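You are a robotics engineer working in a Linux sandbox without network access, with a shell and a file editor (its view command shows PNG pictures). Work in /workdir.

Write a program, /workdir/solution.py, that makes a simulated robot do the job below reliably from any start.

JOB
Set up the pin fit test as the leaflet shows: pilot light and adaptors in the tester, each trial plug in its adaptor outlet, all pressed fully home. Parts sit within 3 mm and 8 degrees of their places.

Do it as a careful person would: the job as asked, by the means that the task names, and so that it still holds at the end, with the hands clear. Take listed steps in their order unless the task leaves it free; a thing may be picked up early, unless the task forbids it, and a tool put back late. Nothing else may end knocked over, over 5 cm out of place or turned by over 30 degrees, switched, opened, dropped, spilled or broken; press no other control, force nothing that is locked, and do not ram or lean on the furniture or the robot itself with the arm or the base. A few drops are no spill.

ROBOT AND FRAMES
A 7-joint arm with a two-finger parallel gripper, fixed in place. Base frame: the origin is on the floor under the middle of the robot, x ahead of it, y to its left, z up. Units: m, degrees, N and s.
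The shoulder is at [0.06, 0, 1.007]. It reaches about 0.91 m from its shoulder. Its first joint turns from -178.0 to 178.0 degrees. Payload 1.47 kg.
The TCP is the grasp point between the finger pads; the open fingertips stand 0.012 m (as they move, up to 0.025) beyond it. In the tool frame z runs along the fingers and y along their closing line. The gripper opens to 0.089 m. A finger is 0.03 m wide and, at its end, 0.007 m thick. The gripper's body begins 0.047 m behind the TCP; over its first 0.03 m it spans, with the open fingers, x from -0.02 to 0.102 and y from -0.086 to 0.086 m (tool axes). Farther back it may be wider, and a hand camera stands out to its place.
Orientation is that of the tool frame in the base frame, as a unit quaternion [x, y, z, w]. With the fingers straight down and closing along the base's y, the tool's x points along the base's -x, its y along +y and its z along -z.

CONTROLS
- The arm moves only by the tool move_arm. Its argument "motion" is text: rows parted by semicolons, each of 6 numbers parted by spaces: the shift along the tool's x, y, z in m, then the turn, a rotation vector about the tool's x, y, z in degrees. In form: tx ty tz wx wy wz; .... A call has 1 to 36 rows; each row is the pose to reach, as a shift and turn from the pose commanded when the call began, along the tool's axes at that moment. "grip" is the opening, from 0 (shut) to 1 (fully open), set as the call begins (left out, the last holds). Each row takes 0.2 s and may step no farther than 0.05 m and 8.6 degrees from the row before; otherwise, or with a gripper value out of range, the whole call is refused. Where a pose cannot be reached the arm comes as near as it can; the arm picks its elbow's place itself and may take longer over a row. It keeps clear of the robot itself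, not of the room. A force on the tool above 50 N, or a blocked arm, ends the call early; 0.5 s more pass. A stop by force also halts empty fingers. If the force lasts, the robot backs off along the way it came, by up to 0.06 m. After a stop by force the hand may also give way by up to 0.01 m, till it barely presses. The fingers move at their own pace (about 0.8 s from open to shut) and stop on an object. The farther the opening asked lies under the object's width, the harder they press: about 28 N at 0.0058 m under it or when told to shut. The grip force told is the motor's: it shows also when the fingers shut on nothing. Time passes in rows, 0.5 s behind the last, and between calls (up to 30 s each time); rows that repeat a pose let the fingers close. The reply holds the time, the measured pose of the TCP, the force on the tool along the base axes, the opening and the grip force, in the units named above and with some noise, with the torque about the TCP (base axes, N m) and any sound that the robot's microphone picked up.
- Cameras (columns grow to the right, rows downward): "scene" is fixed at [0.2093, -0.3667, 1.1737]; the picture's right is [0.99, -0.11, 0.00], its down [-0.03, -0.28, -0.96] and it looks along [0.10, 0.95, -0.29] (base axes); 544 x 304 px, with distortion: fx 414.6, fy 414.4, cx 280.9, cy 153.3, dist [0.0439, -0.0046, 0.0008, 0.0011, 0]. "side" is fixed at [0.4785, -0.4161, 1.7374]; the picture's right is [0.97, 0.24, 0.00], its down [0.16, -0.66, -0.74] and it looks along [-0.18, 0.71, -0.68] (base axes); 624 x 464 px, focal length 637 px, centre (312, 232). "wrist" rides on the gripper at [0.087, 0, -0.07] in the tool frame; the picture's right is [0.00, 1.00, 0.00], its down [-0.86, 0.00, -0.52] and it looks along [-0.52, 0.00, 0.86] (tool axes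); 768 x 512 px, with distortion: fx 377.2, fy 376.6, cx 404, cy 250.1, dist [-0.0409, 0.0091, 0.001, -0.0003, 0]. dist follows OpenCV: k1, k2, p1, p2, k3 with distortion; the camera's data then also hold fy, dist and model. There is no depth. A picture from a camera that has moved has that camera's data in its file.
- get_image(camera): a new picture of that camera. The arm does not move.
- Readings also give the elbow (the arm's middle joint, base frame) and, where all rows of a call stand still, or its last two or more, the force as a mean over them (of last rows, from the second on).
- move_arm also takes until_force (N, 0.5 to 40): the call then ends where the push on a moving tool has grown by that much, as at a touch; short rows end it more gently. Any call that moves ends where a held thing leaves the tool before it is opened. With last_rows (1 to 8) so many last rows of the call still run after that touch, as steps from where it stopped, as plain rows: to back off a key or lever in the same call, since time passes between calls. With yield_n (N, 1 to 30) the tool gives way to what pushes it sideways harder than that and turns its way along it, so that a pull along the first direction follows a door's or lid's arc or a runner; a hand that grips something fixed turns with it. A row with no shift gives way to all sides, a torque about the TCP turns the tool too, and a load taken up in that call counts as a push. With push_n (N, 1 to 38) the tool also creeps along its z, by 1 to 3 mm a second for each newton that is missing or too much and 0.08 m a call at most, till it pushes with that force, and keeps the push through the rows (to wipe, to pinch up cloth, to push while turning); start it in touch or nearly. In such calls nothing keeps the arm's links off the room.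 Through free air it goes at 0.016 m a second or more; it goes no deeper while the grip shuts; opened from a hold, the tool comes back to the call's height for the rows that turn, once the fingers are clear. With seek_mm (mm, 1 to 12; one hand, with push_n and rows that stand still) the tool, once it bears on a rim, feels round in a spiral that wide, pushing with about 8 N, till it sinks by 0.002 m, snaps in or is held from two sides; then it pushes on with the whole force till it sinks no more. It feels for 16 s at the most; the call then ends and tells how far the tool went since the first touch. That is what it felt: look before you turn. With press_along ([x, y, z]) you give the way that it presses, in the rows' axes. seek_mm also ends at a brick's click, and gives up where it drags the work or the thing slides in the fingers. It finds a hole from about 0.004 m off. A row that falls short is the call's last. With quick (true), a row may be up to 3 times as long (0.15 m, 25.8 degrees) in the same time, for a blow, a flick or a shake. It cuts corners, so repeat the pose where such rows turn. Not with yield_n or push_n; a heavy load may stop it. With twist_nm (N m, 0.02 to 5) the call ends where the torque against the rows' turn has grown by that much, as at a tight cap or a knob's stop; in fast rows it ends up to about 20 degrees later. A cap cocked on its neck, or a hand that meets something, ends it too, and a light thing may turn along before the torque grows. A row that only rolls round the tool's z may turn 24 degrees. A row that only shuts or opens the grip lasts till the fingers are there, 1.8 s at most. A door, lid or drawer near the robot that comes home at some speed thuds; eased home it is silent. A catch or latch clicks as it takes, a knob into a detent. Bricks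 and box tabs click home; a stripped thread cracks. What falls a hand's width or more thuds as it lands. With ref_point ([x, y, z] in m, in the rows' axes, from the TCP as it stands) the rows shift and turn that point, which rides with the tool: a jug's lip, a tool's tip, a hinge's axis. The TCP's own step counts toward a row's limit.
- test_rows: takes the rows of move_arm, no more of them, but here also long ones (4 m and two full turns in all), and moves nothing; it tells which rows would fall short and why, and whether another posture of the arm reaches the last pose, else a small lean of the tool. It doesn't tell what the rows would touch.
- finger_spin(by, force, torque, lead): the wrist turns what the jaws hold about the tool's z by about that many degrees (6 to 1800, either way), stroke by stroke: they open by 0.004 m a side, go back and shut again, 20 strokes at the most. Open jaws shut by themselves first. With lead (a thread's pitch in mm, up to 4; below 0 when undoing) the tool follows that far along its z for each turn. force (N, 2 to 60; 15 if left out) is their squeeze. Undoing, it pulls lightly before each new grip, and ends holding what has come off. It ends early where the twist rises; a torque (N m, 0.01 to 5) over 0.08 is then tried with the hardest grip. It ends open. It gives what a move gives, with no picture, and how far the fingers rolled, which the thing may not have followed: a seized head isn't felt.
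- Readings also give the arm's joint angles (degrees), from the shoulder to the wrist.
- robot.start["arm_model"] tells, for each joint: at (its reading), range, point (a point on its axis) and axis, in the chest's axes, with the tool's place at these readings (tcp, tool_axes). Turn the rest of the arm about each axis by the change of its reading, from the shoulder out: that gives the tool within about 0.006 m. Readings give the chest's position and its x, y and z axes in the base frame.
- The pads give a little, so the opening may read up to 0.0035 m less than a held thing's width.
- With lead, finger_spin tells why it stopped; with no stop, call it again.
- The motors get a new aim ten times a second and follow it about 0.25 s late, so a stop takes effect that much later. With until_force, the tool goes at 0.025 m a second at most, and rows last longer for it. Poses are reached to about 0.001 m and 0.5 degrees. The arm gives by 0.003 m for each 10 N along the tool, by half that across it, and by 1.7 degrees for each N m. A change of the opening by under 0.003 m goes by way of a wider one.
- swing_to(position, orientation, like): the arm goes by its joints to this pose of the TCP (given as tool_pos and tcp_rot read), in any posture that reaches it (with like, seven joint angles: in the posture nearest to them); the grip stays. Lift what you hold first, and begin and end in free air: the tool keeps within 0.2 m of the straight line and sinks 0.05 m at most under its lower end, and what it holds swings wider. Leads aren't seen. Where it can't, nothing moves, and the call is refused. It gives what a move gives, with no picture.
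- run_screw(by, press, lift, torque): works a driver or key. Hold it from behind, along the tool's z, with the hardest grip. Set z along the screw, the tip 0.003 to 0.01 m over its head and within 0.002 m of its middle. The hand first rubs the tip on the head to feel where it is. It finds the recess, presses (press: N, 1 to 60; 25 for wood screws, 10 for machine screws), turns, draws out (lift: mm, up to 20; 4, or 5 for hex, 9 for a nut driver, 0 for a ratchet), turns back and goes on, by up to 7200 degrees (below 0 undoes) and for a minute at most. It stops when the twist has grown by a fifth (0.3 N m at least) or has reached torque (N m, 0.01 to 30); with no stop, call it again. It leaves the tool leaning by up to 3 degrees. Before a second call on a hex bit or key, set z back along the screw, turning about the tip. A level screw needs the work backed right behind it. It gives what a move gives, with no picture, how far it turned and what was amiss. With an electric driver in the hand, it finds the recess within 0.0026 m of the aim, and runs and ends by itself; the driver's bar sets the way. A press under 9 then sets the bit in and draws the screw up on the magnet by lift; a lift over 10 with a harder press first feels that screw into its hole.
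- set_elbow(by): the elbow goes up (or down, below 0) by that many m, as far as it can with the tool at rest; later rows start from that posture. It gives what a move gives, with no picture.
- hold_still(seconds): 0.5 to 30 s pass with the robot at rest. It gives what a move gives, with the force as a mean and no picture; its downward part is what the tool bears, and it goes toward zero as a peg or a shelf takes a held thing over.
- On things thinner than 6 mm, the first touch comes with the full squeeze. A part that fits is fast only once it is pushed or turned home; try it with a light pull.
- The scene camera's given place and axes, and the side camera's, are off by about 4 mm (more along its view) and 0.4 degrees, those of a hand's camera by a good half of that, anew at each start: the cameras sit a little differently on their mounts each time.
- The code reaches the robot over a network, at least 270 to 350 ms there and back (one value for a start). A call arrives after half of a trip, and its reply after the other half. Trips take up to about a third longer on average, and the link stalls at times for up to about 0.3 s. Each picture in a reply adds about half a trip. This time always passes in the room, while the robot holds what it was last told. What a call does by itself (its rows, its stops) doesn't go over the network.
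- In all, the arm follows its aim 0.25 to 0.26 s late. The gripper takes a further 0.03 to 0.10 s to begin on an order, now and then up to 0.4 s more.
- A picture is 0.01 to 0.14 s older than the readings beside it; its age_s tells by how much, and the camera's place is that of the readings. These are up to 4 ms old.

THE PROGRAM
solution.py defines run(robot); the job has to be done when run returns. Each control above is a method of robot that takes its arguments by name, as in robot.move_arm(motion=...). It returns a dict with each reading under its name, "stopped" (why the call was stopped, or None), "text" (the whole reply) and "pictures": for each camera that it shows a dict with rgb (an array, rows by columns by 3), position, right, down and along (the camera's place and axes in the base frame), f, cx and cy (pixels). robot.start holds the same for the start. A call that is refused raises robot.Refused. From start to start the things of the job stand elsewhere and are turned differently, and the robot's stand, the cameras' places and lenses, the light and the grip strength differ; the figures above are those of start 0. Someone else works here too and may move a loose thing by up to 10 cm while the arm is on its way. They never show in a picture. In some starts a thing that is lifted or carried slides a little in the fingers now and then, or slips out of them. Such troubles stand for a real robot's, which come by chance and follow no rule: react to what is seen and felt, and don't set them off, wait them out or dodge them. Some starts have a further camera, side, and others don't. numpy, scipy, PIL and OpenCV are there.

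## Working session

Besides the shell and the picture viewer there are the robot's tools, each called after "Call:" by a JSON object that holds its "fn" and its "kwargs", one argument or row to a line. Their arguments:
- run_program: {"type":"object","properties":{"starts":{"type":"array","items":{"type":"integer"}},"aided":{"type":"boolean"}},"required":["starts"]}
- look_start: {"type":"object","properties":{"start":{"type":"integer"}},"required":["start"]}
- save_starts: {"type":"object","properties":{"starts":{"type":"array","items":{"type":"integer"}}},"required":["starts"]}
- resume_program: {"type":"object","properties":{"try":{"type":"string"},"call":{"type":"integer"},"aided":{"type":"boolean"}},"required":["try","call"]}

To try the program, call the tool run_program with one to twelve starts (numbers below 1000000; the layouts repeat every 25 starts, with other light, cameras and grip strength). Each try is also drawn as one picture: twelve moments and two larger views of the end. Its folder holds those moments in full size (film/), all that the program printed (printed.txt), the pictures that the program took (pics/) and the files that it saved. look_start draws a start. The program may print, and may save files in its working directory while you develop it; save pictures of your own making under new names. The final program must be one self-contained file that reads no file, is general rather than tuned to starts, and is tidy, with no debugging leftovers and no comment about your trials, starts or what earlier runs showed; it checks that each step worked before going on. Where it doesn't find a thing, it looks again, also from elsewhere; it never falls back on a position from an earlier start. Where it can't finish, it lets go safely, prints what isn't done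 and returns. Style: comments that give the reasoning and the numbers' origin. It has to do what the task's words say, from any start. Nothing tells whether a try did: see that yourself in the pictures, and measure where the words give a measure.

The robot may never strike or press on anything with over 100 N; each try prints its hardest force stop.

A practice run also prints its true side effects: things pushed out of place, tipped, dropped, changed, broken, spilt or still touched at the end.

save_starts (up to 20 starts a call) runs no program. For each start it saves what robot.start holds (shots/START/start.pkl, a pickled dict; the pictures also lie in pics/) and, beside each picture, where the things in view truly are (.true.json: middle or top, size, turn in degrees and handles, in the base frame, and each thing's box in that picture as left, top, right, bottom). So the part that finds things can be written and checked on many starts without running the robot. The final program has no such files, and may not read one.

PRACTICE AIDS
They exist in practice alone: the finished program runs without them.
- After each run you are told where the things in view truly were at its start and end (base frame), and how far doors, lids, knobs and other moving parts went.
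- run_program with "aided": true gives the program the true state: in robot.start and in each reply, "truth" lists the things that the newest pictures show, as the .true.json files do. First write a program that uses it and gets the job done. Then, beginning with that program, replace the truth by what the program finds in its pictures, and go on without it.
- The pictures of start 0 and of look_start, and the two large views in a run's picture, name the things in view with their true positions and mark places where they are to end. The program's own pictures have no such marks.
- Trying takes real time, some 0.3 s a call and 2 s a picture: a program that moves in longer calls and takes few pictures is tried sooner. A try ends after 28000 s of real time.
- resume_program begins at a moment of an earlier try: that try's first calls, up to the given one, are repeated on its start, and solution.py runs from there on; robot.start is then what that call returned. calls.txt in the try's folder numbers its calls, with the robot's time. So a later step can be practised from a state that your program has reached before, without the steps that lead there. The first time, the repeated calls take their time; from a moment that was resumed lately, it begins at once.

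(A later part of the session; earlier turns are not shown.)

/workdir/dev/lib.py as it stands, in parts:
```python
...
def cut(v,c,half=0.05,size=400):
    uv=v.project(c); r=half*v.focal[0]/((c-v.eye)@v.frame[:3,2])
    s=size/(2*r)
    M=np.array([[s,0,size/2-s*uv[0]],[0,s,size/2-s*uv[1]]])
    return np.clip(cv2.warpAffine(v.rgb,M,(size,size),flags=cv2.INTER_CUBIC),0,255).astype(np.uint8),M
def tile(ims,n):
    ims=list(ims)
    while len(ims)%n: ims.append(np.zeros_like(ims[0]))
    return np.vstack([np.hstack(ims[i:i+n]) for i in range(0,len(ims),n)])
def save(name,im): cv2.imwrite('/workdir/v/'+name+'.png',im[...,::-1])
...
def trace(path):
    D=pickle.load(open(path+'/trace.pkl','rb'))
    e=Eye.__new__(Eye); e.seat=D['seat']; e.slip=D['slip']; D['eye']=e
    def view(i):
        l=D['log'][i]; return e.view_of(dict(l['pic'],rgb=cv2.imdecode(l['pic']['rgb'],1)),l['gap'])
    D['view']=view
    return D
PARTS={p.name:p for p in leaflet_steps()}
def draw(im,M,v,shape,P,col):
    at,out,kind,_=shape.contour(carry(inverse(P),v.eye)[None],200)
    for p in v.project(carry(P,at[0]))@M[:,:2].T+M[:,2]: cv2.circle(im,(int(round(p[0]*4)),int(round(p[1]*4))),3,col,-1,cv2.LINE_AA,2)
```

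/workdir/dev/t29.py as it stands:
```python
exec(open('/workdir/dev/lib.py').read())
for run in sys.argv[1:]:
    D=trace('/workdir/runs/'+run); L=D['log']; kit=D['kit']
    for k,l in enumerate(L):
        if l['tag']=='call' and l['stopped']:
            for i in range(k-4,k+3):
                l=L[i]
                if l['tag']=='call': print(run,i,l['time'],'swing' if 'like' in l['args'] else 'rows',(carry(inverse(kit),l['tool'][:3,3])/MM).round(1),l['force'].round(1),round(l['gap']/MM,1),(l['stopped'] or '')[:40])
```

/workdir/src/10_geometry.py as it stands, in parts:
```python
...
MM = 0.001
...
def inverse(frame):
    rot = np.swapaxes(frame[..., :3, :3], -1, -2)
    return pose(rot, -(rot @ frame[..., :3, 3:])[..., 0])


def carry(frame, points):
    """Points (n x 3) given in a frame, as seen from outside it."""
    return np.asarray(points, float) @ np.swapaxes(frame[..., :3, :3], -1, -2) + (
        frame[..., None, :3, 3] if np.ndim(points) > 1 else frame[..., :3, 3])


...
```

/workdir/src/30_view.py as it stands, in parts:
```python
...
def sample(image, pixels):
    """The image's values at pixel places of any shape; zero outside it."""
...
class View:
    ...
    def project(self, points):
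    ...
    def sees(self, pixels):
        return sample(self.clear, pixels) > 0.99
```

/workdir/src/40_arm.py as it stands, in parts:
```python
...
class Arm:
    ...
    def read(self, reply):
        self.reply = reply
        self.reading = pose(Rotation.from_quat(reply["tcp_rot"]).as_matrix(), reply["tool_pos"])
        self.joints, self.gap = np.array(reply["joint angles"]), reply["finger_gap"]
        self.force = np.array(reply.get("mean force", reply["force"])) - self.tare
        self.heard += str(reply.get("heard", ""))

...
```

```bash
cd /workdir; cat src/90_job.py
```

```text
# ---------------------------------------------------------------- the job

class Job(Scene):
    """Takes the parts to their outlets."""

    # The blades slide at 2 to 5 N; the last 4 mm take a firm thumb's push, and snap.
    SLIDING_PUSH, SEATING_PUSH, HARDEST_PUSH = 12, 30, 38

    def __init__(self, arm):
        super().__init__(arm)
        self.held, self.hold = None, None  # the part between the pads, and the tool in its frame

    def planner(self, part, bold=False, loose=None):
        return Planner(self.arm, part.shape, self.kit, self.fixed(), self.loose(part) if loose is None else loose, bold)

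    def plan(self, part, goals, loose=None):
        return (self.planner(part, False, loose).plan(part.place, goals, part.shunned)
                or self.planner(part, True, loose).plan(part.place, goals, part.shunned))

    # ------------------------------------------------------------ taking and leaving

    def pick(self, part, stop):
        arm = self.arm
        arm.open_to(stop.opening)
        arm.travel(stop.above, stop.joints, hand(stop.opening), self.airspace())
        gone = self.missing([self.eye.snap()])
        if gone:
            for other in set(gone) - {part}:
                self.locate(other)
            raise Trouble("planning anew")
        arm.zero_force()
        there = arm.creep(stop.out, 14 * MM) and arm.creep(stop.tool, 6 * MM)
        print("   pick at", ((arm.tool - stop.tool)[:3, 3] / MM).round(1), arm.force.round(1))  # DEBUG
        if there or distance(arm.tool, stop.tool) < 2 * MM:
            arm.open_to(0)
            arm.wait(2)
            print("   gap", round(arm.gap / MM, 1), "of", round(stop.width / MM, 1), arm.force.round(1))  # DEBUG
            if -4 * MM < arm.gap - stop.width < 2 * MM:  # the pads give by up to 3.5 mm
                self.held, self.hold = part, stop.hold
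                part.put(None)
                if arm.creep(shifted(stop.tool, 0.018 * UP), 7 * MM, 12):
                    self.lift(stop)
                    return True
                arm.creep(stop.tool, 7 * MM, 15)
                part.put(stop.place)
        self.let_go(stop)
        return False

    def lift(self, stop):
        """Raise the held part over all loose ones. One from near the table's edge is brought inward, where a fall does no harm."""
        arm, shape, stops = self.arm, self.held.shape, [stop.above]
        middle = carry(inverse(self.kit) @ stop.place, shape.middle)
        inward = self.kit[:3, :3] @ (np.clip(middle, (-1, -0.11, -1), (0.21, 1, 1)) - middle)  # to 8 cm from the edges
        load = hand(stop.width) + shape.solid.at(inverse(stop.hold))
        for share, rise in itertools.product((1, 0.6) if np.linalg.norm(inward) > 0.015 else (), (0, 0.02, 0.045)):
            ends = shifted(arm.tool, share * inward + rise * UP), shifted(stop.above, share * inward)
            path = np.concatenate([np.linspace(arm.tool, ends[0], 12)[1:], np.linspace(*ends, 8)])
            joints, reached = arm.kin.follow(path, np.tile(arm.joints, (len(path), 1)))
            if (reached.all() and np.isfinite(arm.kin.strain(joints)).all()
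                    and arm.room(joints, load, self.fixed() + self.loose()).min() > 4 * MM):
                print("   inward", (share * np.linalg.norm(inward) / MM).round(), rise)  # DEBUG
                stops = ends
                break
        if not all(arm.creep(end, 0.025, 8) for end in stops):
            raise Trouble(f"the {self.held.name} met something on its way up")

    def let_go(self, stop):
        """Open and come away from a part, the way the fingers slide off it."""
        arm = self.arm
        arm.bear(0)
        arm.open_to(stop.opening)
        self.held = None
        moved = (arm.tool - stop.tool)[:3, 3] * [1, 1, 0]
        if arm.tool[2, 3] < stop.out[2, 3]:
            arm.creep(shifted(stop.out, moved), 10.5 * MM, 12)
        arm.creep(shifted(stop.above, moved), 0.03, 12)

    def check_hold(self):
        """The narrowest hold is 15.7 mm, across a plug."""
        if self.arm.gap < 0.01:
            raise Trouble(f"the {self.held.name} slipped")

    def carry_to(self, stop):
        shape = self.held.shape
        self.check_hold()
        self.arm.travel(stop.above, stop.joints, hand(stop.width) + shape.solid.at(inverse(stop.hold)), self.airspace(),
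                        carry(inverse(stop.hold), shape.middle))
        self.check_hold()

    def insert(self, stop):
        """Bring the blades into their slots or hole and push them in lightly; tells whether they went in."""
        arm = self.arm
        rim = shifted(stop.place @ stop.hold, BLADE * MM * UP)
        entered = rim[2, 3] - 5 * MM  # well past the slots' chamfers
        arm.zero_force()
        if not arm.creep(shifted(rim, 2 * MM * UP), 10 * MM) and arm.tool[2, 3] > rim[2, 3] + 6 * MM:
            return False
        arm.creep(pose(rim[:3, :3], np.r_[rim[:2, 3], entered]), 2 * MM)
        print("   touch", ((arm.tool - rim)[:3, 3] / MM).round(1), arm.force.round(1))  # DEBUG
        arm.bear(8, entered)
        if arm.tool[2, 3] > entered + MM:
            print("   borne", ((arm.tool - rim)[:3, 3] / MM).round(1), arm.force.round(1))  # DEBUG
            arm.bear(2)
            arm.push_down(10, 3, seek_mm=3)
            print("   sought", ((arm.tool - rim)[:3, 3] / MM).round(1), arm.force.round(1))  # DEBUG
            if arm.tool[2, 3] > entered + MM:
                return False
        arm.bear(self.SLIDING_PUSH if stop.kind == "outlet" else 4, stop.tool[2, 3] - MM * (stop.kind == "hole"))
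        print("   in", ((arm.tool - rim)[:3, 3] / MM).round(1), arm.force.round(1))  # DEBUG
        return arm.tool[2, 3] < entered - MM

    def lay(self, stop):
        """Lower a part till it touches; tells whether that was at about the right height."""
        self.arm.zero_force()
        if self.arm.creep(shifted(stop.tool, 3 * MM * UP), 10 * MM):
            self.arm.creep(shifted(stop.tool, -5 * MM * UP), 1.5 * MM, 1.5)
        print("   laid", ((self.arm.tool - stop.tool)[:3, 3] / MM).round(1), self.arm.force.round(1))  # DEBUG
        return self.arm.tool[2, 3] < stop.tool[2, 3] + 6 * MM

    def leave_at(self, kind, place, width):
        """Carry the held part over a place, see how it sits in the fingers by now, and leave it there; tells whether that worked."""
        part = self.held
        for looks in range(4):
            place = self.nearest_goal(part, place) if kind == "outlet" else place
            stop = self.planner(part).stop(kind, place, self.hold, width) or self.planner(part, True).stop(kind, place, self.hold, width)
            if stop is None:
                return False
            # After a long carry it may have slid once more.
            near = distance(stop.above, self.arm.tool) < 0.02 and turn_between(stop.above, self.arm.tool) < 20
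            self.carry_to(stop)
            if looks and near or looks == 3:
                break
            view = self.eye.snap()
            if kind == "outlet":
                self.follow_tester([view], part.shape.solid.at(view.tool @ inverse(self.hold)))
            self.hold = self.see_in_hand(part, self.hold, view)
        done = self.lay(stop) if kind == "ground" else self.insert(stop)
        self.check_hold()
        if done:
            part.put(shifted(place, (self.arm.tool - place @ self.hold)[2, 3] * UP * (kind == "outlet")))
            self.let_go(stop)
        else:
            print(f"the {part.name} did not go in")
            self.arm.bear(0)
            self.arm.creep(shifted(self.arm.tool, 0.012 * UP), 7 * MM, 15)
            self.arm.creep(stop.above, 0.03, 15)
        return done

    def transfer(self, part, plan):
        """Take a part as planned and leave it at the plan's place, or failing that where it can be taken anew.

        Tells whether it is now in its outlet."""
        family, take, leave = plan
        print("  plan", part.colour, leave.kind, round(take.width / MM), angle_between(take.tool[:3, 2], -UP).round(), angle_between(leave.tool[:3, 2], -UP).round(), (carry(inverse(self.kit), part.middle()) / MM).round())  # DEBUG
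        try:
            taken = self.pick(part, take)
        except NoWay:
            taken = False
        if not taken:
            part.shunned += (family,)
            raise Trouble(f"the fingers did not get hold of the {part.name}")
        places = [(leave.kind, leave.place)] * (3 if leave.kind == "outlet" else 2)
        for kind, place in itertools.chain(places, self.planner(part).waysides(take.place), [("ground", take.place)]):
            try:
                if self.leave_at(kind, place, take.width):
                    part.shunned += (family,) * (place is not leave.place)
                    return kind == "outlet"
            except NoWay as trouble:
                print(trouble)
        raise Trouble(f"no place to leave the {part.name}")

    def recover(self):
        """After any trouble: set down what is still held, and lift the hand over all loose parts."""
        arm = self.arm
        arm.bear(0)
        if self.held is not None:
            self.held.last, self.held = arm.tool[:3, 3], None
            arm.wait(3)
            if arm.gap > 2.5 * MM:
                self.set_down()
        lowest = hand(arm.gap).at(arm.tool).corners()[:, 2].min()
        lift = self.kit[2, 3] + CEILING * MM + 0.01 - lowest
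        if lift > 0:
            arm.creep(shifted(arm.tool, lift * UP), 0.01, 12)

    def set_down(self):
        """Lower whatever hangs in the fingers onto the free strip of board in front of the tester, and open."""
        arm = self.arm
        spots = carry(self.kit, np.array([(x, -85, BOARD_Z) for x in (-75, 75, -45, 45, -105, 105)]) * MM)
        spot = spots[np.argmax(np.minimum(self.loose().gap_to_points(spots), 0.05))]
        over = pose(arm.tool[:3, :3], np.r_[spot[:2], max(arm.tool[2, 3], spot[2] + 0.14)])
        joints, strain = arm.kin.solve(over)
        if np.isfinite(strain[0]):
            with contextlib.suppress(NoWay):
                arm.travel(over, joints[0], hand(arm.gap) + Boxes.spanning((-30, 30, -30, 30, 0, 70)), self.airspace(), np.zeros(3))
        arm.zero_force()
        arm.creep(pose(arm.tool[:3, :3], np.r_[arm.tool[:2, 3], spot[2] + 0.01]), 4 * MM, 2)
        arm.bear(0)
        arm.open_to(arm.gap + 0.012)

    # ------------------------------------------------------------ with the shut fingertips

    def reach_over(self, points, obstacles):
        """Shut the fingers and bring them over the first point, turned so that they have most room at all of them.

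        Returns the tool's pose at the first point, and over it."""
        turns = self.kit[:3, :3] @ leaning((10, 20), range(0, 360, 45), range(0, 360, 15))
        tools = pose(turns[:, None], points - fingertip(0) * turns[:, None, :, 2])
        room = hand(0).clearance(shifted(tools, 1.5 * MM * UP), obstacles, 0.012).reshape(len(turns), -1).min(1)
        above = shifted(tools[:, 0], max(0.025, self.kit[2, 3] + CEILING * MM + 0.012 - points[0, 2]) * UP)
        joints, strain = self.arm.kin.solve(above)
        cost = (strain + angle_between(turns[:, :, 2], -UP) / 8 + np.where(room > MM, 1 - room / 0.012, np.inf)
                + np.abs(joints - self.arm.joints).max(1) / 300)
        best = cost.argmin()
        if np.isinf(cost[best]):
            raise Trouble("no room for the fingertips")
        self.arm.open_to(0)
        self.arm.travel(above[best], joints[best], hand(0), self.airspace())
        self.arm.zero_force()
        return tools[best, 0], above[best]

    def press(self, part):
        """Press a part home over its blades; tells whether its top came down to the height that it has when home."""
        arm, goal = self.arm, self.nearest_goal(part, part.place)
        home, above = self.reach_over(carry(goal, [[0, 0, part.shape.top]]), self.fixed(part) + self.loose(part))
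        floor, seated = shifted(home, -4 * MM * UP), False
        arm.creep(floor, 4.5 * MM)
        print("   press touch", ((arm.tool - home)[:3, 3] / MM).round(1), arm.force.round(1))  # DEBUG
        # A top that is more than 11 mm too high belongs to a part whose blades are not in their slots.
        if distance(arm.tool, home) < 11 * MM:
            arm.heard = ""
            arm.bear(self.SEATING_PUSH, floor[2, 3])
            print("   pressed", ((arm.tool - home)[:3, 3] / MM).round(1), arm.force.round(1), arm.heard)  # DEBUG
            if "snap" not in arm.heard and arm.tool[2, 3] > floor[2, 3] + MM:
                arm.push_down(self.HARDEST_PUSH, 10)
                print("   hardest", ((arm.tool - home)[:3, 3] / MM).round(1), arm.force.round(1), arm.heard, arm.reply["stopped"])  # DEBUG
            # Before it snaps a part stands 4.5 mm proud; the height is read to about 1.5 mm.
            seated = -2.5 * MM < arm.tool[2, 3] - home[2, 3] < (3.5 if "snap" in arm.heard else 2.4) * MM
        arm.bear(0)
        arm.creep(above, 0.015, 12)
        if seated:
            part.put(goal)
        return seated

    def drag(self, part):
        """Draw a part that lies in a corner into the open, with the fingertips on its top."""
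        skin = carry(inverse(self.kit) @ part.place, part.shape.skin)
        on_table = skin[:, 2].min() < (BOARD_Z - 4) * MM
        walls = ((RAISED + PACKS + (BOARD if on_table else Boxes())).at(self.kit) + self.leaflet + self.loose(part)
                 + bodies(other for other in self.parts if other.home))
        ways = np.arange(0, 56, 5)[:, None] * MM * (bearing(np.arange(0, 360, 10), np.array(0)) @ self.kit[:3, :3].T)[:, None]
        room = part.shape.solid.clearance(shifted(part.place, ways), walls, 0.025).reshape(ways.shape[:2])
        # It may slide along what it touches, but not into it, and stays 25 mm inside the edge of what it lies on.
        ground = (TABLE if on_table else BOARD).at(self.kit)
        inside = np.abs(carry(inverse(ground.frames[0]), part.middle() + ways.reshape(-1, 3))[:, :2]) - ground.halves[0, :2]
        inside = inside.max(1).reshape(room.shape)
        free = np.logical_and.accumulate((room > min(room[0, 0], 0) - 0.7 * MM) & (inside < max(inside[0, 0], -0.025) + MM), 1)
        gain = np.where(free, room - 0.08 * np.linalg.norm(ways, axis=2), -np.inf)
        gain[:, :3] = -np.inf
        if np.isinf(gain.max()):
            raise Trouble(f"no hold and no way out for the {part.name}")
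        way = ways.reshape(-1, 3)[gain.argmax()]
        print(f"drawing the {part.name} into the open")
        top = np.r_[part.middle()[:2], self.kit[2, 3] + skin[:, 2].max()]
        tool, above = self.reach_over(np.linspace(top, top + way, 6), self.fixed() + self.loose(part))
        if not self.arm.creep(shifted(tool, -6 * MM * UP), 3 * MM, 2):
            self.arm.bear(5)
            self.arm.shift(way, 2 * MM, push_n=5)
            self.arm.bear(0)
            part.put(shifted(part.place, way))
        self.arm.creep(shifted(above, (self.arm.tool - tool)[:3, 3] * [1, 1, 0]), 0.015, 12)

    # ------------------------------------------------------------ the steps

    def in_outlet(self, part):
        """A part that stands upright this low over its outlet has its blades in the slots."""
        if part.place is None or not (part.host is None or part.host.home):
            return False
        offset = inverse(self.nearest_goal(part, part.place)) @ part.place
        square = offset[2, 2] > 0.98 and (part.shape is PILOT or offset[0, 0] > 0.96)
        return square and np.linalg.norm(offset[:2, 3]) < 8 * MM and offset[2, 3] < 0.01

    def make_room(self, part):
        """Move aside the loose part that is in the way of the hand or of the part; if none is, the part itself."""
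        plan = self.plan(part, self.goals(part), Boxes())
        if plan is None:
            return self.drag(part)
        _, take, leave = plan
        needed = hand(take.opening).at(take.tool) + hand(leave.opening).at(leave.tool) + part.shape.solid.at(leave.place)
        rivals = [other for other in self.others(part) if other.place is not None and not self.in_outlet(other)]
        if not rivals:
            return self.drag(part)
        blocker = min(rivals, key=lambda other: other.shape.solid.clearance(other.place, needed)[0])
        print(f"moving the {blocker.name} out of the way")
        if self.locate(blocker):
            plan = self.plan(blocker, [])
            return self.transfer(blocker, plan) if plan else self.drag(blocker)

    def bring(self, part):
        """One move of the part towards its outlet; tells whether it is in it now."""
        for other in set(self.missing(self.recent)) - {part}:
            self.locate(other)
        covered = part.shape.solid.clearance(self.goals(part)[0], self.loose(part))[0] < 2 * MM
        plan = None if covered else self.plan(part, self.goals(part))
        if plan is None:
            self.make_room(part)
            return False
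        return self.transfer(part, plan)

    def plug_in(self, part):
        """Twelve rounds allow for two changes of hold and a good many mishaps."""
        for _ in range(12):
            try:
                self.recover()
                if not self.locate(part):
                    return
                if self.in_outlet(part):
                    self.see_tester()
                if (self.in_outlet(part) or self.bring(part)) and self.press(part):
                    part.home = True
                    if part.shape is ADAPTOR:
                        self.see_seated(part)
                    return
            except Trouble as trouble:
                print(trouble)
                if part.home:
                    return

    def doubtful(self):
        """The pilot light and plugs that two last pictures don't show at their places; the plugs vouch for the adaptors."""
        views = self.see_tester()
        scores = {part: self.presence(part, views) for part in self.parts if part.home and part.shape is not ADAPTOR}
        print("   final", [score and round(float(score), 2) for score in scores.values()])  # DEBUG
        return [part for part, score in scores.items() if score is not None and score < 0.2]

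    def do(self):
        self.take_stock(self.find_tester())
        for _ in range(2):
            for part in self.parts:
                if not part.home and (part.host is None or part.host.home):
                    print("==", part.name, self.arm.reply["time"])  # DEBUG
                    self.plug_in(part)
            self.recover()
            for part in self.doubtful():
                part.home = False
            if all(part.home for part in self.parts):
                return


def run(robot):
    job = Job(Arm(robot))
    try:
        job.do()
    except Trouble as trouble:
        print(trouble)
        if job.tester is not None:
            with contextlib.suppress(Trouble):
                job.recover()
    left = [part.name for part in job.parts if not part.home]
    print(f"not done: {', '.join(left)} not pressed home" if left else "all seven parts are pressed home")
```

```bash
cd /workdir; cat dev/lib.py; cat dev/t24.py; cat dev/trace.py; python dev/t29.py 016_start20 | cut -c1-250 | head -30; python dev/t29.py 016_start22 | cut -c1-250 | head -30
```

```text
import glob,pickle,time,sys,json,os
for f in sorted(glob.glob('/workdir/src/*.py')): exec(compile(open(f).read(),f,'exec'))
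sys.path.insert(0,'/workdir/dev')
from mont import mont,crop
np.set_printoptions(suppress=True,precision=4,linewidth=170)
def rect(v,B,z,x0,x1,y0,y1,s):
    X,Y=np.meshgrid(np.arange(x0,x1,s),np.arange(y1,y0,-s))
    P=np.stack([X,Y,np.full_like(X,z)],-1)*MM@B[:3,:3].T+B[:3,3]
    uv=v.project(P).astype(np.float32)
    return np.clip(cv2.remap(v.rgb,uv[...,0],uv[...,1],cv2.INTER_CUBIC),0,255).astype(np.uint8)
def grid(im,x0,x1,y0,y1,s,step=10,lab=20):
    im=im.copy()
    for x in np.arange(np.ceil(x0/step)*step,x1,step):
        for y in np.arange(np.ceil(y0/step)*step,y1,step):
            cv2.circle(im,(int(round((x-x0)/s)),int(round((y1-y)/s))),1,(255,0,255),-1)
    for x in np.arange(np.ceil(x0/lab)*lab,x1,lab): cv2.putText(im,'%d'%x,(int((x-x0)/s)-10,12),0,0.4,(255,255,0),1)
    for y in np.arange(np.ceil(y0/lab)*lab,y1,lab): cv2.putText(im,'%d'%y,(0,int((y1-y)/s)+4),0,0.4,(255,255,0),1)
    return im
def load(path):
    D=pickle.load(open(path,'rb'))
    class Fake: pass
    e=Eye.__new__(Eye); e.seat=D['seat']; e.slip=D['slip']
    for l in D['log']:
        l['pic']['rgb']=cv2.imdecode(l['pic']['rgb'],1); l['view']=e.view_of(l['pic'],l['gap'])
    D['eye']=e
    return D
def truekit(D):
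    k=D['kit']; yaw=round(np.degrees(np.arctan2(k[1,0],k[0,0]))/45)*45
    R=about('z',yaw); p=k[:3,3]@R
    p=np.array([np.round((p[0]-0.04)/0.05)*0.05+0.04,np.round((p[1]-0.010)/0.05)*0.05+0.0102,0.7983])
    return pose(R,R@p)
def truths(D):
    out={}
    T=truekit(D); fix=D['kit']@inverse(T)
    for l in [D['start']]+D['log']:
        for t in l['truth']:
            if any(k in t['name'] for k in ('trial','adaptor','pilot')):
                out[t['name']]=dict(t,c=carry(fix,np.array(t['centre'])))
    return out
def cut(v,c,half=0.05,size=400):
    uv=v.project(c); r=half*v.focal[0]/((c-v.eye)@v.frame[:3,2])
    s=size/(2*r)
    M=np.array([[s,0,size/2-s*uv[0]],[0,s,size/2-s*uv[1]]])
    return np.clip(cv2.warpAffine(v.rgb,M,(size,size),flags=cv2.INTER_CUBIC),0,255).astype(np.uint8),M
def tile(ims,n):
    ims=list(ims)
    while len(ims)%n: ims.append(np.zeros_like(ims[0]))
    return np.vstack([np.hstack(ims[i:i+n]) for i in range(0,len(ims),n)])
def save(name,im): cv2.imwrite('/workdir/v/'+name+'.png',im[...,::-1])
NAMES={'orange pilot light':('orange',PILOT),'white twin adaptor':('white',ADAPTOR),'black twin adaptor':('black',ADAPTOR),
 'blue trial plug':('blue',PLUG),'green trial plug':('green',PLUG),'yellow trial plug':('yellow',PLUG),'red trial plug':('red',PLUG)}
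def overlay(v,shape,P,half=0.045,size=300,c=None):
    c=carry(P,shape.middle) if c is None else c
    im,M=cut(v,c,half,size)
    at,out,kind,_=shape.contour(carry(inverse(P),v.eye)[None],160)
    uv=v.project(carry(P,at[0]))@M[:,:2].T+M[:,2]
    for p,k in zip(uv,kind[0]): cv2.circle(im,(int(round(p[0]*4)),int(round(p[1]*4))),3,[(255,0,255),(0,255,255),(255,255,0),(0,255,0)][k],-1,cv2.LINE_AA,2)
    return im
def box_centre(shape):
    c=shape.solid.corners(); return (c.min(0)+c.max(0))/2
def logs(s): return load(sorted(glob.glob(f'/workdir/runs/0[01]*_start{s}/log.pkl'))[-1])
def trace(path):
    D=pickle.load(open(path+'/trace.pkl','rb'))
    e=Eye.__new__(Eye); e.seat=D['seat']; e.slip=D['slip']; D['eye']=e
    def view(i):
        l=D['log'][i]; return e.view_of(dict(l['pic'],rgb=cv2.imdecode(l['pic']['rgb'],1)),l['gap'])
    D['view']=view
    return D
PARTS={p.name:p for p in leaflet_steps()}
def draw(im,M,v,shape,P,col):
    at,out,kind,_=shape.contour(carry(inverse(P),v.eye)[None],200)
    for p in v.project(carry(P,at[0]))@M[:,:2].T+M[:,2]: cv2.circle(im,(int(round(p[0]*4)),int(round(p[1]*4))),3,col,-1,cv2.LINE_AA,2)
exec(open('/workdir/dev/lib.py').read())
for run,name in (('013_start7','blue plug'),('013_start4','blue plug')):
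    D=trace('/workdir/runs/'+run); L=D['log']; ims=[]
    n=0
    for i,l in enumerate(L):
        if l['tag']=='fit' and l['name']==name and n<6:
            n+=1
            pics=[j for j in range(i) if L[j]['tag']=='pic'][-2:]
            print(run,i,round(l['score'],2),None if l['place'] is None else (carry(inverse(D['kit'])@l['place'],PLUG.middle)/MM).round(),L[pics[-1]]['time'])
            for j in pics:
                v=D['view'](j)
                im=v.raw.astype(np.uint8).copy()
                if l['place'] is not None: draw(im,np.array([[1,0,0],[0,1,0.]]),v,PLUG,l['place'],(255,0,255))
                ims.append(cv2.resize(im,(384,256),interpolation=cv2.INTER_AREA))
    save('b'+run,tile(ims,4))


# ---- development tracing
import pickle as _pickle
_LOG = []
def _wrap(cls, name, after):
    f = getattr(cls, name)
    def g(self, *a, **k):
        r = f(self, *a, **k)
        after(self, r, *a, **k)
        return r
    setattr(cls, name, g)
def _pic(self, view, picture, gap):
    view.index = len(_LOG)
    _LOG.append(dict(tag='pic', pic=dict(picture, rgb=cv2.imencode('.jpg', picture['rgb'], [cv2.IMWRITE_JPEG_QUALITY, 97, cv2.IMWRITE_JPEG_SAMPLING_FACTOR, cv2.IMWRITE_JPEG_SAMPLING_FACTOR_444])[1]), gap=gap, time=self.arm.reply['time']))
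_wrap(Eye, 'view_of', _pic)
def _acc(self, r, part, score, place):
    _LOG.append(dict(tag='fit', name=part.name, score=score, place=place, ok=r))
    if not r: print('   low fit', part.name, round(score, 2))
_wrap(Scene, 'accept', _acc)
_wrap(Scene, 'see_in_hand', lambda self, r, part, hold, view: _LOG.append(dict(tag='hand', name=part.name, before=hold, after=r)))
class _Late(Exception): pass
_call = Arm.call
def _traced(self, control, **k):
    before = (self.tool, self.joints, self.gap)
    if self.reply['time'] > 3000: raise _Late()
    try:
        r = _call(self, control, **k)
    except Trouble as t:
        _LOG.append(dict(tag='refused', before=before, args=k, why=str(t))); raise
    _LOG.append(dict(tag='call', args=k, tool=self.tool, q=self.joints, force=self.force, gap=self.gap, time=self.reply['time'], stopped=self.reply['stopped'], text=self.reply['text'][-300:] if 'seek_mm' in k or not r else ''))
    return r
Arm.call = _traced
_travel = Arm.travel
def _travelled(self, target, goal, hand, obstacles, load=None):
    try:
        return _travel(self, target, goal, hand, obstacles, load)
    except NoWay:
        print('   no way', load is not None)
        _LOG.append(dict(tag='noway', q=self.joints, goal=goal, hand=(hand.frames, hand.halves), obstacles=(obstacles.frames, obstacles.halves), load=load)); raise
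Arm.travel = _travelled
def run(robot):
    import contextlib, io, traceback, time
    job, out, t0 = Job(Arm(robot)), io.StringIO(), time.time()
    try:
        with contextlib.redirect_stdout(out):
            job.do()
    except _Late:
        out.write('CUT OFF\n')
    except Exception:
        out.write(traceback.format_exc()); raise
    finally:
        open('notes.txt', 'w').write(out.getvalue())
        print('home', sum(p.home for p in job.parts), 'real %.0f' % (time.time() - t0), 'MB', __import__('resource').getrusage(0).ru_maxrss // 1024)
        _pickle.dump(dict(log=_LOG, kit=job.kit, slip=job.eye.slip, seat=job.eye.seat, parts={p.name: (p.place, p.home) for p in job.parts},
                          start={k: v for k, v in robot.start.items() if k != 'pictures'}), open('trace.pkl', 'wb'))
016_start20 351 548.3 rows [63.1 -0.7 43.4] [-0.3 -0.3  6.2] 66.1 
016_start20 352 549.9 rows [63.1 -0.8 43.4] [-0.1  0.5  7.2] 66.1 
016_start20 353 551.6 rows [63.1 -0.5 43.3] [-0.8 -1.4  5.3] 66.1 
016_start20 354 553.3 rows [64.1 -2.1 42.3] [ 0.6 -0.1  1.7] 66.1 
016_start20 355 556.6 rows [64.4 -0.4 32.6] [ 1.1 -1.2  5.3] 66.1 stopped in row 3: it sank and bears agai
016_start20 356 558.3 rows [64.3 -0.5 32.6] [-0.8 -0.5  4.9] 66.1 
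016_start20 357 559.9 rows [64.4 -0.4 32.6] [-1.6 -1.7  8.8] 66.1 
016_start20 380 592.3 swing [ 65.6 -17.1  56. ] [-0.5 -1.7  5.1] 0.0 
016_start20 381 593.8 rows [ 65.7 -17.2  56. ] [-0.2 -0.2  6.1] 0.0 
016_start20 382 595.5 rows [ 65.9 -16.4  56.2] [-1.4 -2.3 11.6] 0.0 
016_start20 383 597.2 rows [ 66.  -16.4  56. ] [-2.9 -2.7 16.9] 0.0 
016_start20 384 598.8 rows [ 65.6 -19.   51.7] [-3.4 -5.2 27.6] 0.0 stopped in row 4: the force on the tool 
016_start20 385 600.4 rows [ 65.8 -21.   62.7] [-0.  -0.2 -0.1] 0.0 
016_start20 386 601.7 swing [ 65.5 -17.8  75.8] [-0.1  0.1  0.3] 0.0 
016_start22 230 328.7 swing [-65.9 -17.7  56.1] [-0.1  1.   0.5] 0.0 
016_start22 231 329.7 swing [-66.4 -16.8  56.1] [-0.7 -0.8  7. ] 0.0 
016_start22 232 331.2 rows [-66.4 -16.8  56.1] [-0.9 -1.2  7.6] 0.0 
016_start22 233 332.8 rows [-66.5 -16.3  55.9] [-1.  -0.7 13.7] 0.0 
016_start22 234 334.7 rows [-66.1 -18.4  51.5] [-3.4 -3.  20.8] 0.0 stopped in row 4: the force on the tool 
016_start22 235 336.4 rows [-66.  -20.2  60.5] [-0.1  0.  -0.2] 0.0 
016_start22 236 337.5 swing [-66.  -19.1  67.6] [-0.1 -0.4  0.6] 0.0 
```

View /workdir/runs/016_start20/film.png

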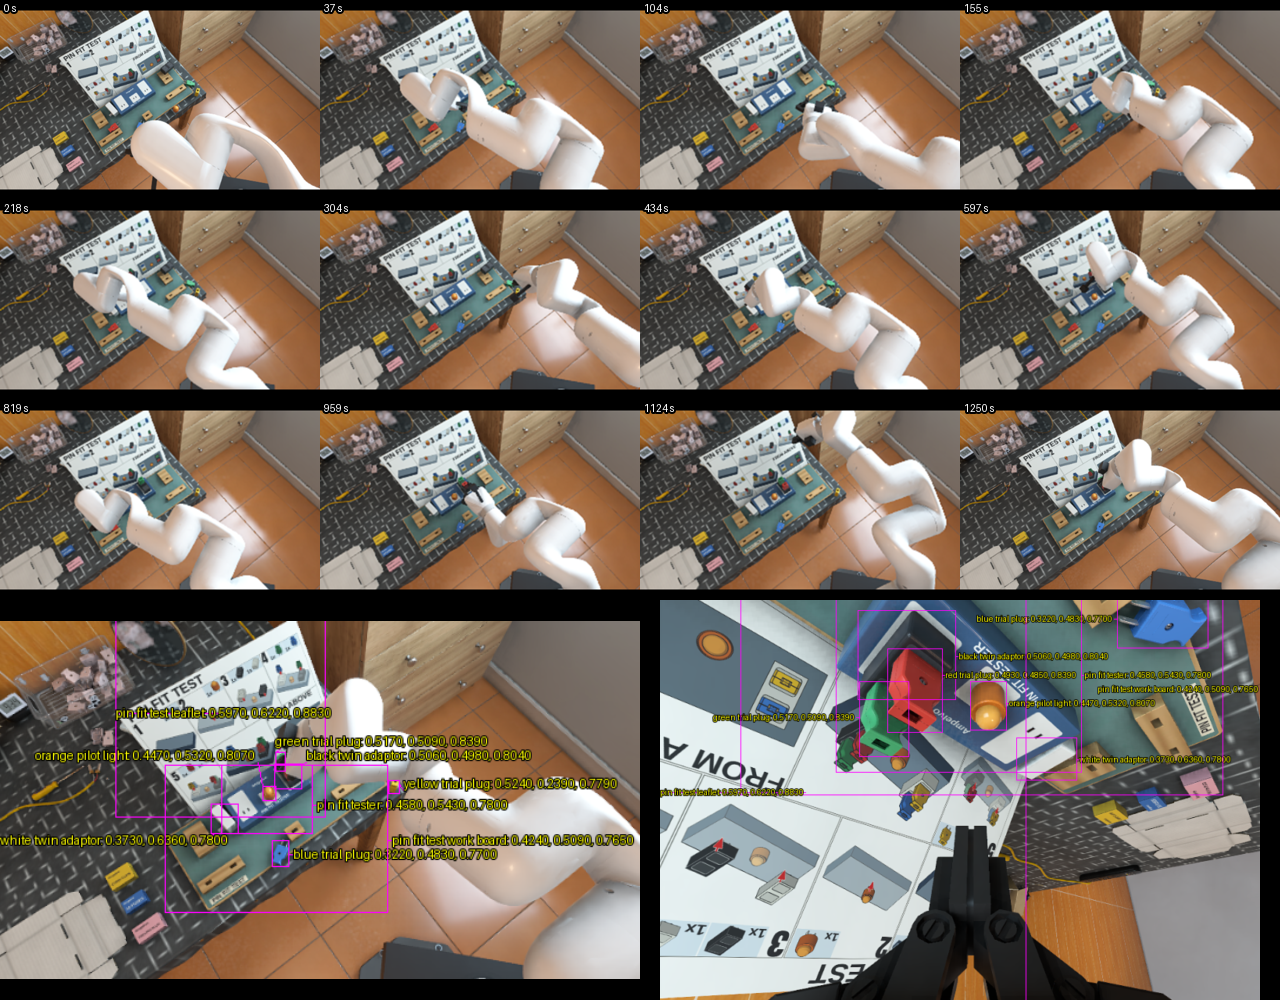

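```bash
cd /workdir; export OMP_NUM_THREADS=1 OPENBLAS_NUM_THREADS=1; cat > dev/t32.py <<'E'
exec(open('/workdir/dev/lib.py').read())
run,name=sys.argv[1],sys.argv[2]
D=trace('/workdir/runs/'+run); L=D['log']; ims=[]
shape=PARTS[name].shape
n=0
for i,l in enumerate(L):
    if l['tag']=='fit' and l['name']==name:
        n+=1
        pics=[j for j in range(i) if L[j]['tag']=='pic'][-2:]
        print(run,i,round(l['score'],2),None if l['place'] is None else (carry(inverse(D['kit'])@l['place'],shape.middle)/MM).round(),L[pics[-1]]['time'],pics)
        if n>8: continue
        for j in pics:
            v=D['view'](j)
            im=v.raw.astype(np.uint8).copy()
            if l['place'] is not None: draw(im,np.array([[1,0,0],[0,1,0.]]),v,shape,l['place'],(255,0,255))
            ims.append(cv2.resize(im,(384,256),interpolation=cv2.INTER_AREA))
save('a',tile(ims,4))
c=carry(D['kit'],np.array([-126,6,-18])*MM)
ims=[]
for j in [j for j in range(len(L)) if L[j]['tag']=='pic'][:12]:
    v=D['view'](j); ims.append(cut(v,c,0.07,380)[0])
save('b',tile(ims,4))
E
python dev/t32.py 016_start20 "white adaptor"; grep -n "force on the tool" -r runs/016_start20/calls.txt | head -3 | cut -c1-400
```

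```text
016_start20 43 0.22 [-122.    4.  -13.] 53.1 [34, 37]
016_start20 51 0.2 [-118.    0.   -8.] 84.6 [46, 50]
016_start20 212 0.21 [-122.    5.   -4.] 335.5 [208, 211]
016_start20 225 0.35 [246.  96. -28.] 357.3 [220, 224]
016_start20 234 0.0 None 370.7 [229, 233]
016_start20 276 0.2 [-123.    6.    4.] 442.2 [271, 275]
016_start20 284 0.13 [-412.  -55.   24.] 453.0 [279, 283]
016_start20 292 0.15 [-416.  -57.    3.] 462.8 [287, 291]
016_start20 730 0.19 [-125.    4.   -9.] 1113.1 [726, 729]
016_start20 743 0.31 [265. 125.   4.] 1134.7 [738, 742]
016_start20 750 0.0 None 1144.9 [746, 749]
016_start20 793 0.19 [-119.    1.   -2.] 1216.1 [788, 792]
016_start20 801 0.14 [-412.  -55.   24.] 1226.7 [796, 800]
016_start20 809 0.14 [-408.  -62.    7.] 1236.8 [804, 808]
```

View /workdir/v/a.png

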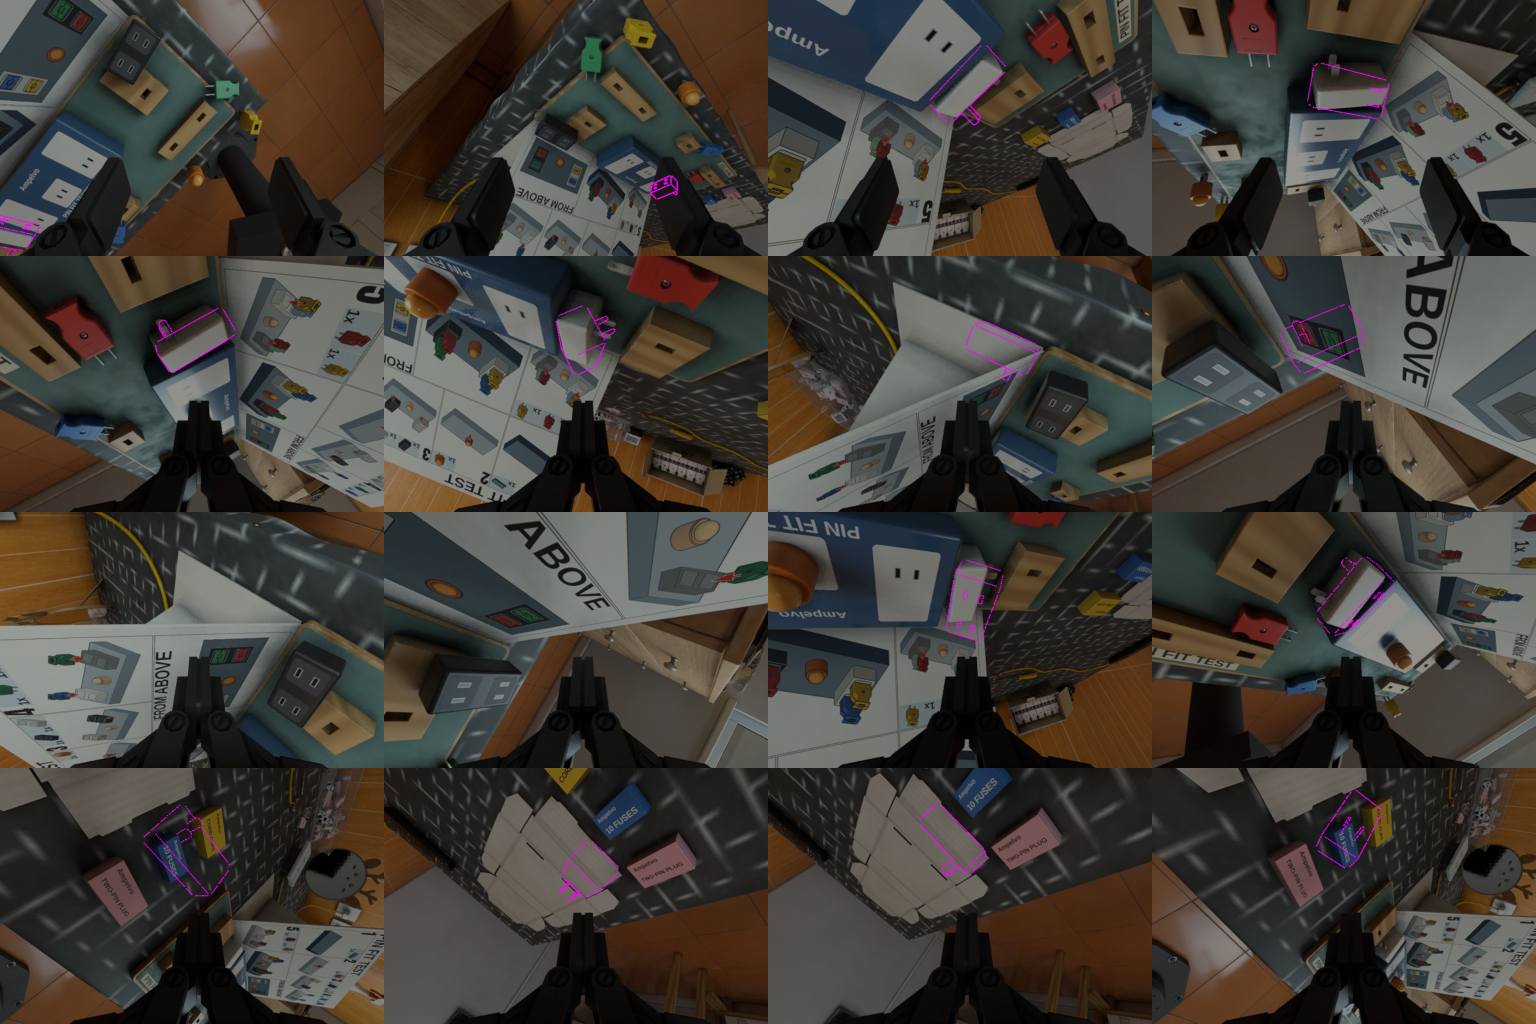

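View /workdir/v/b.png

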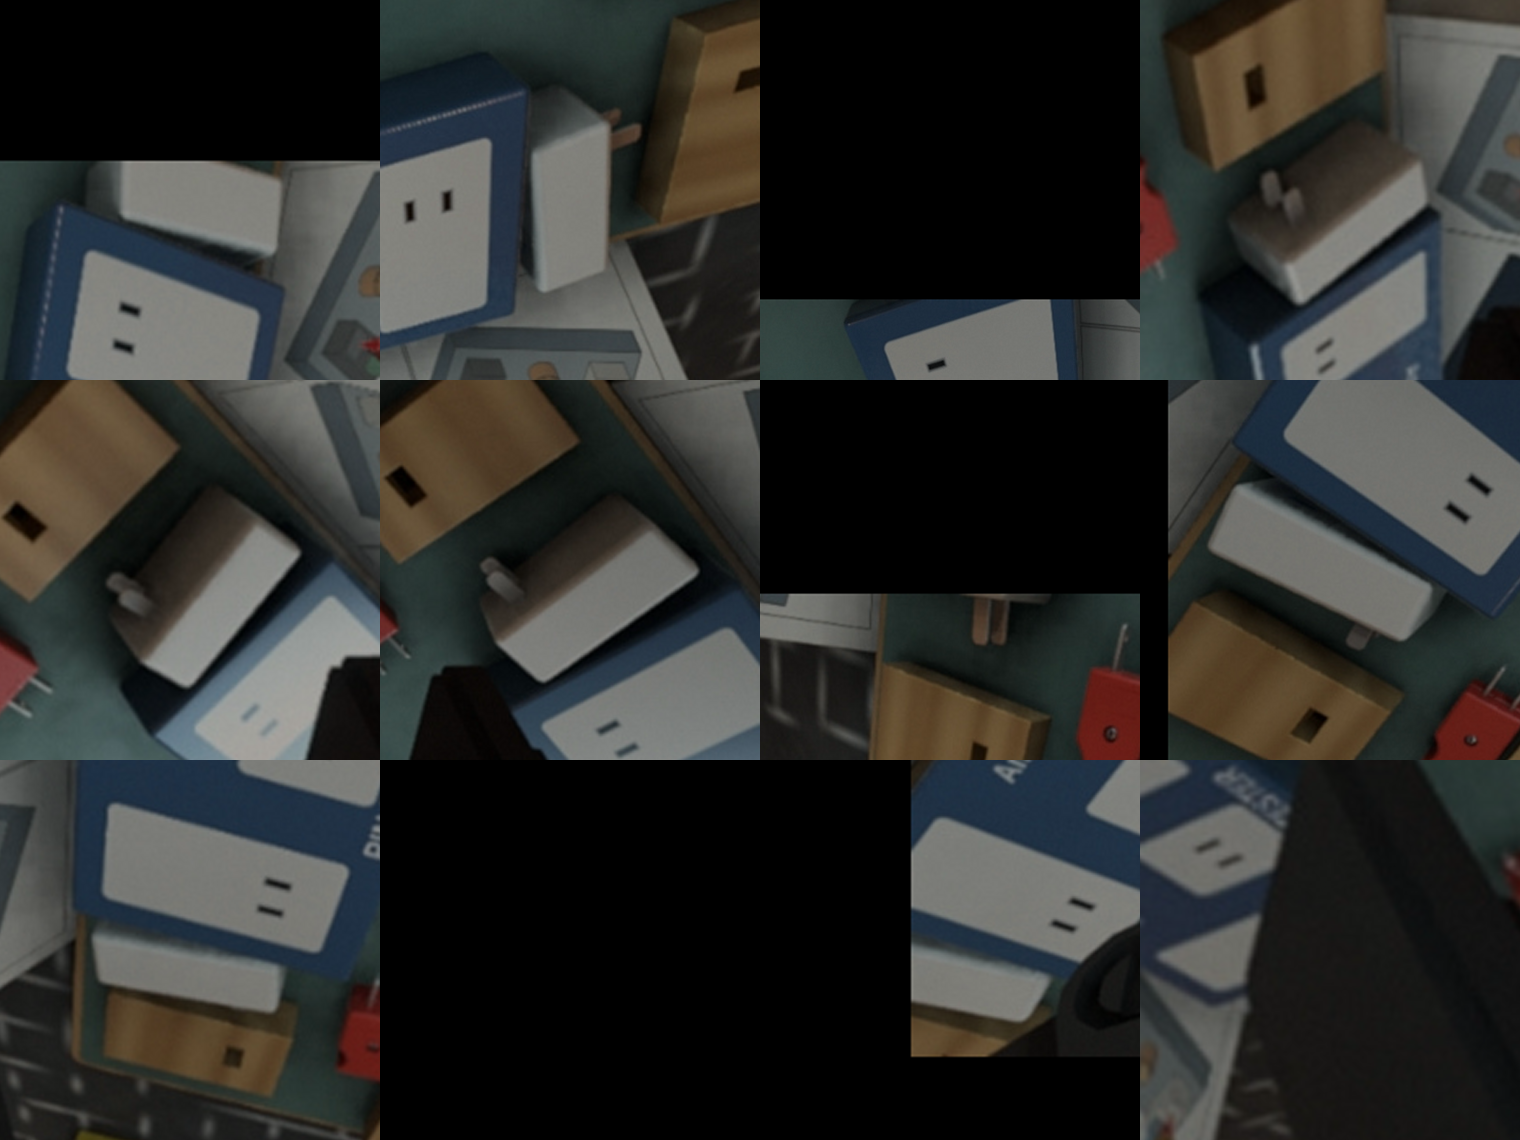

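```bash
cd /workdir; export OMP_NUM_THREADS=1 OPENBLAS_NUM_THREADS=1; cat > dev/t33.py <<'E'
exec(open('/workdir/dev/lib.py').read())
pts=np.array([(x,y,0) for x in (-75,-66,-57,57,66,75) for y in (0,10,20,28)])*MM
for run in sorted(glob.glob('/workdir/runs/01[3456]_start*')):
    if not os.path.exists(run+'/trace.pkl'): continue
    D=trace(run); L=D['log']; out=[]
    for j in [j for j in range(len(L)) if L[j]['tag']=='pic'][:12]:
        v=D['view'](j); uv=v.project(carry(D['kit'],pts)); s=v.sees(uv)
        if s.sum()>8: out.append(np.median(sample(v.rgb,uv)[s],0))
    out=np.array(out)
    print(run[-11:],np.median(out,0).round(),out.mean(1).round())
E
python dev/t33.py
```

```text
/013_start0 [195. 204. 207.] [209. 202. 195. 202. 209. 182. 201. 210. 195. 210.]
/013_start2 [215. 221. 226.] [225. 215. 220. 218. 251. 241. 207. 214. 246. 230. 217.]
/013_start4 [216. 223. 221.] [221. 210. 220. 214. 250. 233. 193. 226. 225. 214. 185.]
/013_start7 [222. 225. 220.] [224. 219. 221. 220. 254. 214. 225. 226.]
014_start15 [229. 233. 233.] [247. 232. 207. 230. 254. 237. 227. 221. 245. 238. 218.]
/014_start5 [255. 254. 249.] [255. 253. 245. 253. 231. 251. 240. 254. 251. 254.]
/014_start9 [229. 241. 244.] [246. 225. 246. 231. 243. 238. 244. 217. 240. 223. 221.]
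/015_start1 [246. 241. 229.] [240. 230. 214. 241. 243. 241. 217. 204. 248. 239. 229.]
015_start10 [227. 231. 228.] [223. 213. 239. 225. 238. 240. 210. 241. 228. 228. 229.]
015_start11 [219. 232. 236.] [250. 226. 230. 228. 239. 229. 209. 241. 240. 210. 218.]
015_start12 [250. 252. 243.] [253. 255. 255. 241. 255. 240. 248. 249. 248. 235. 244.]
015_start13 [214. 208. 200.] [216. 209. 207. 217. 252. 201. 191. 212. 208. 207. 194.]
015_start14 [220. 215. 206.] [222. 214. 215. 210. 228. 235. 196. 219. 204. 201. 202.]
015_start16 [211. 216. 214.] [210. 214. 216. 201. 237. 203. 228. 197. 235. 212. 214.]
/015_start3 [219. 223. 218.] [205. 211. 218. 222. 246. 222. 230. 217. 226. 223. 214.]
/015_start6 [208. 214. 213.] [227. 215. 209. 201. 218. 200. 199. 215. 196. 218.]
/015_start8 [242. 238. 233.] [228. 253. 247. 227. 255. 233. 242. 242. 228. 238. 224.]
016_start17 [207. 214. 218.] [210. 196. 214. 215. 251. 219. 209. 215. 194. 219. 197.]
016_start18 [220. 222. 227.] [220. 194. 226. 227. 220. 199. 230. 217. 229. 239. 214.]
016_start19 [207. 209. 209.] [216. 208. 217. 193. 229. 198. 212. 203. 227. 187. 193.]
016_start20 [127. 130. 125.] [136. 129. 122. 134. 157. 123. 112. 123. 135. 127. 113.]
016_start21 [221. 220. 217.] [233. 218. 220. 206. 255. 208. 206. 234. 231. 221. 210.]
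016_start22 [212. 216. 217.] [211. 212. 226. 228. 236. 214. 198. 205. 239. 234. 212.]
016_start23 [229. 238. 240.] [245. 230. 251. 246. 235. 227. 221. 241. 255. 221. 233.]
016_start24 [231. 233. 231.] [243. 223. 248. 222. 240. 232. 233. 231. 231. 235. 223.]
016_start27 [239. 242. 241.] [255. 216. 224. 224. 252. 251. 221. 241. 247. 243. 209.]
016_start32 [230. 235. 237.] [239. 221. 227. 248. 255. 215. 236. 232.]
```

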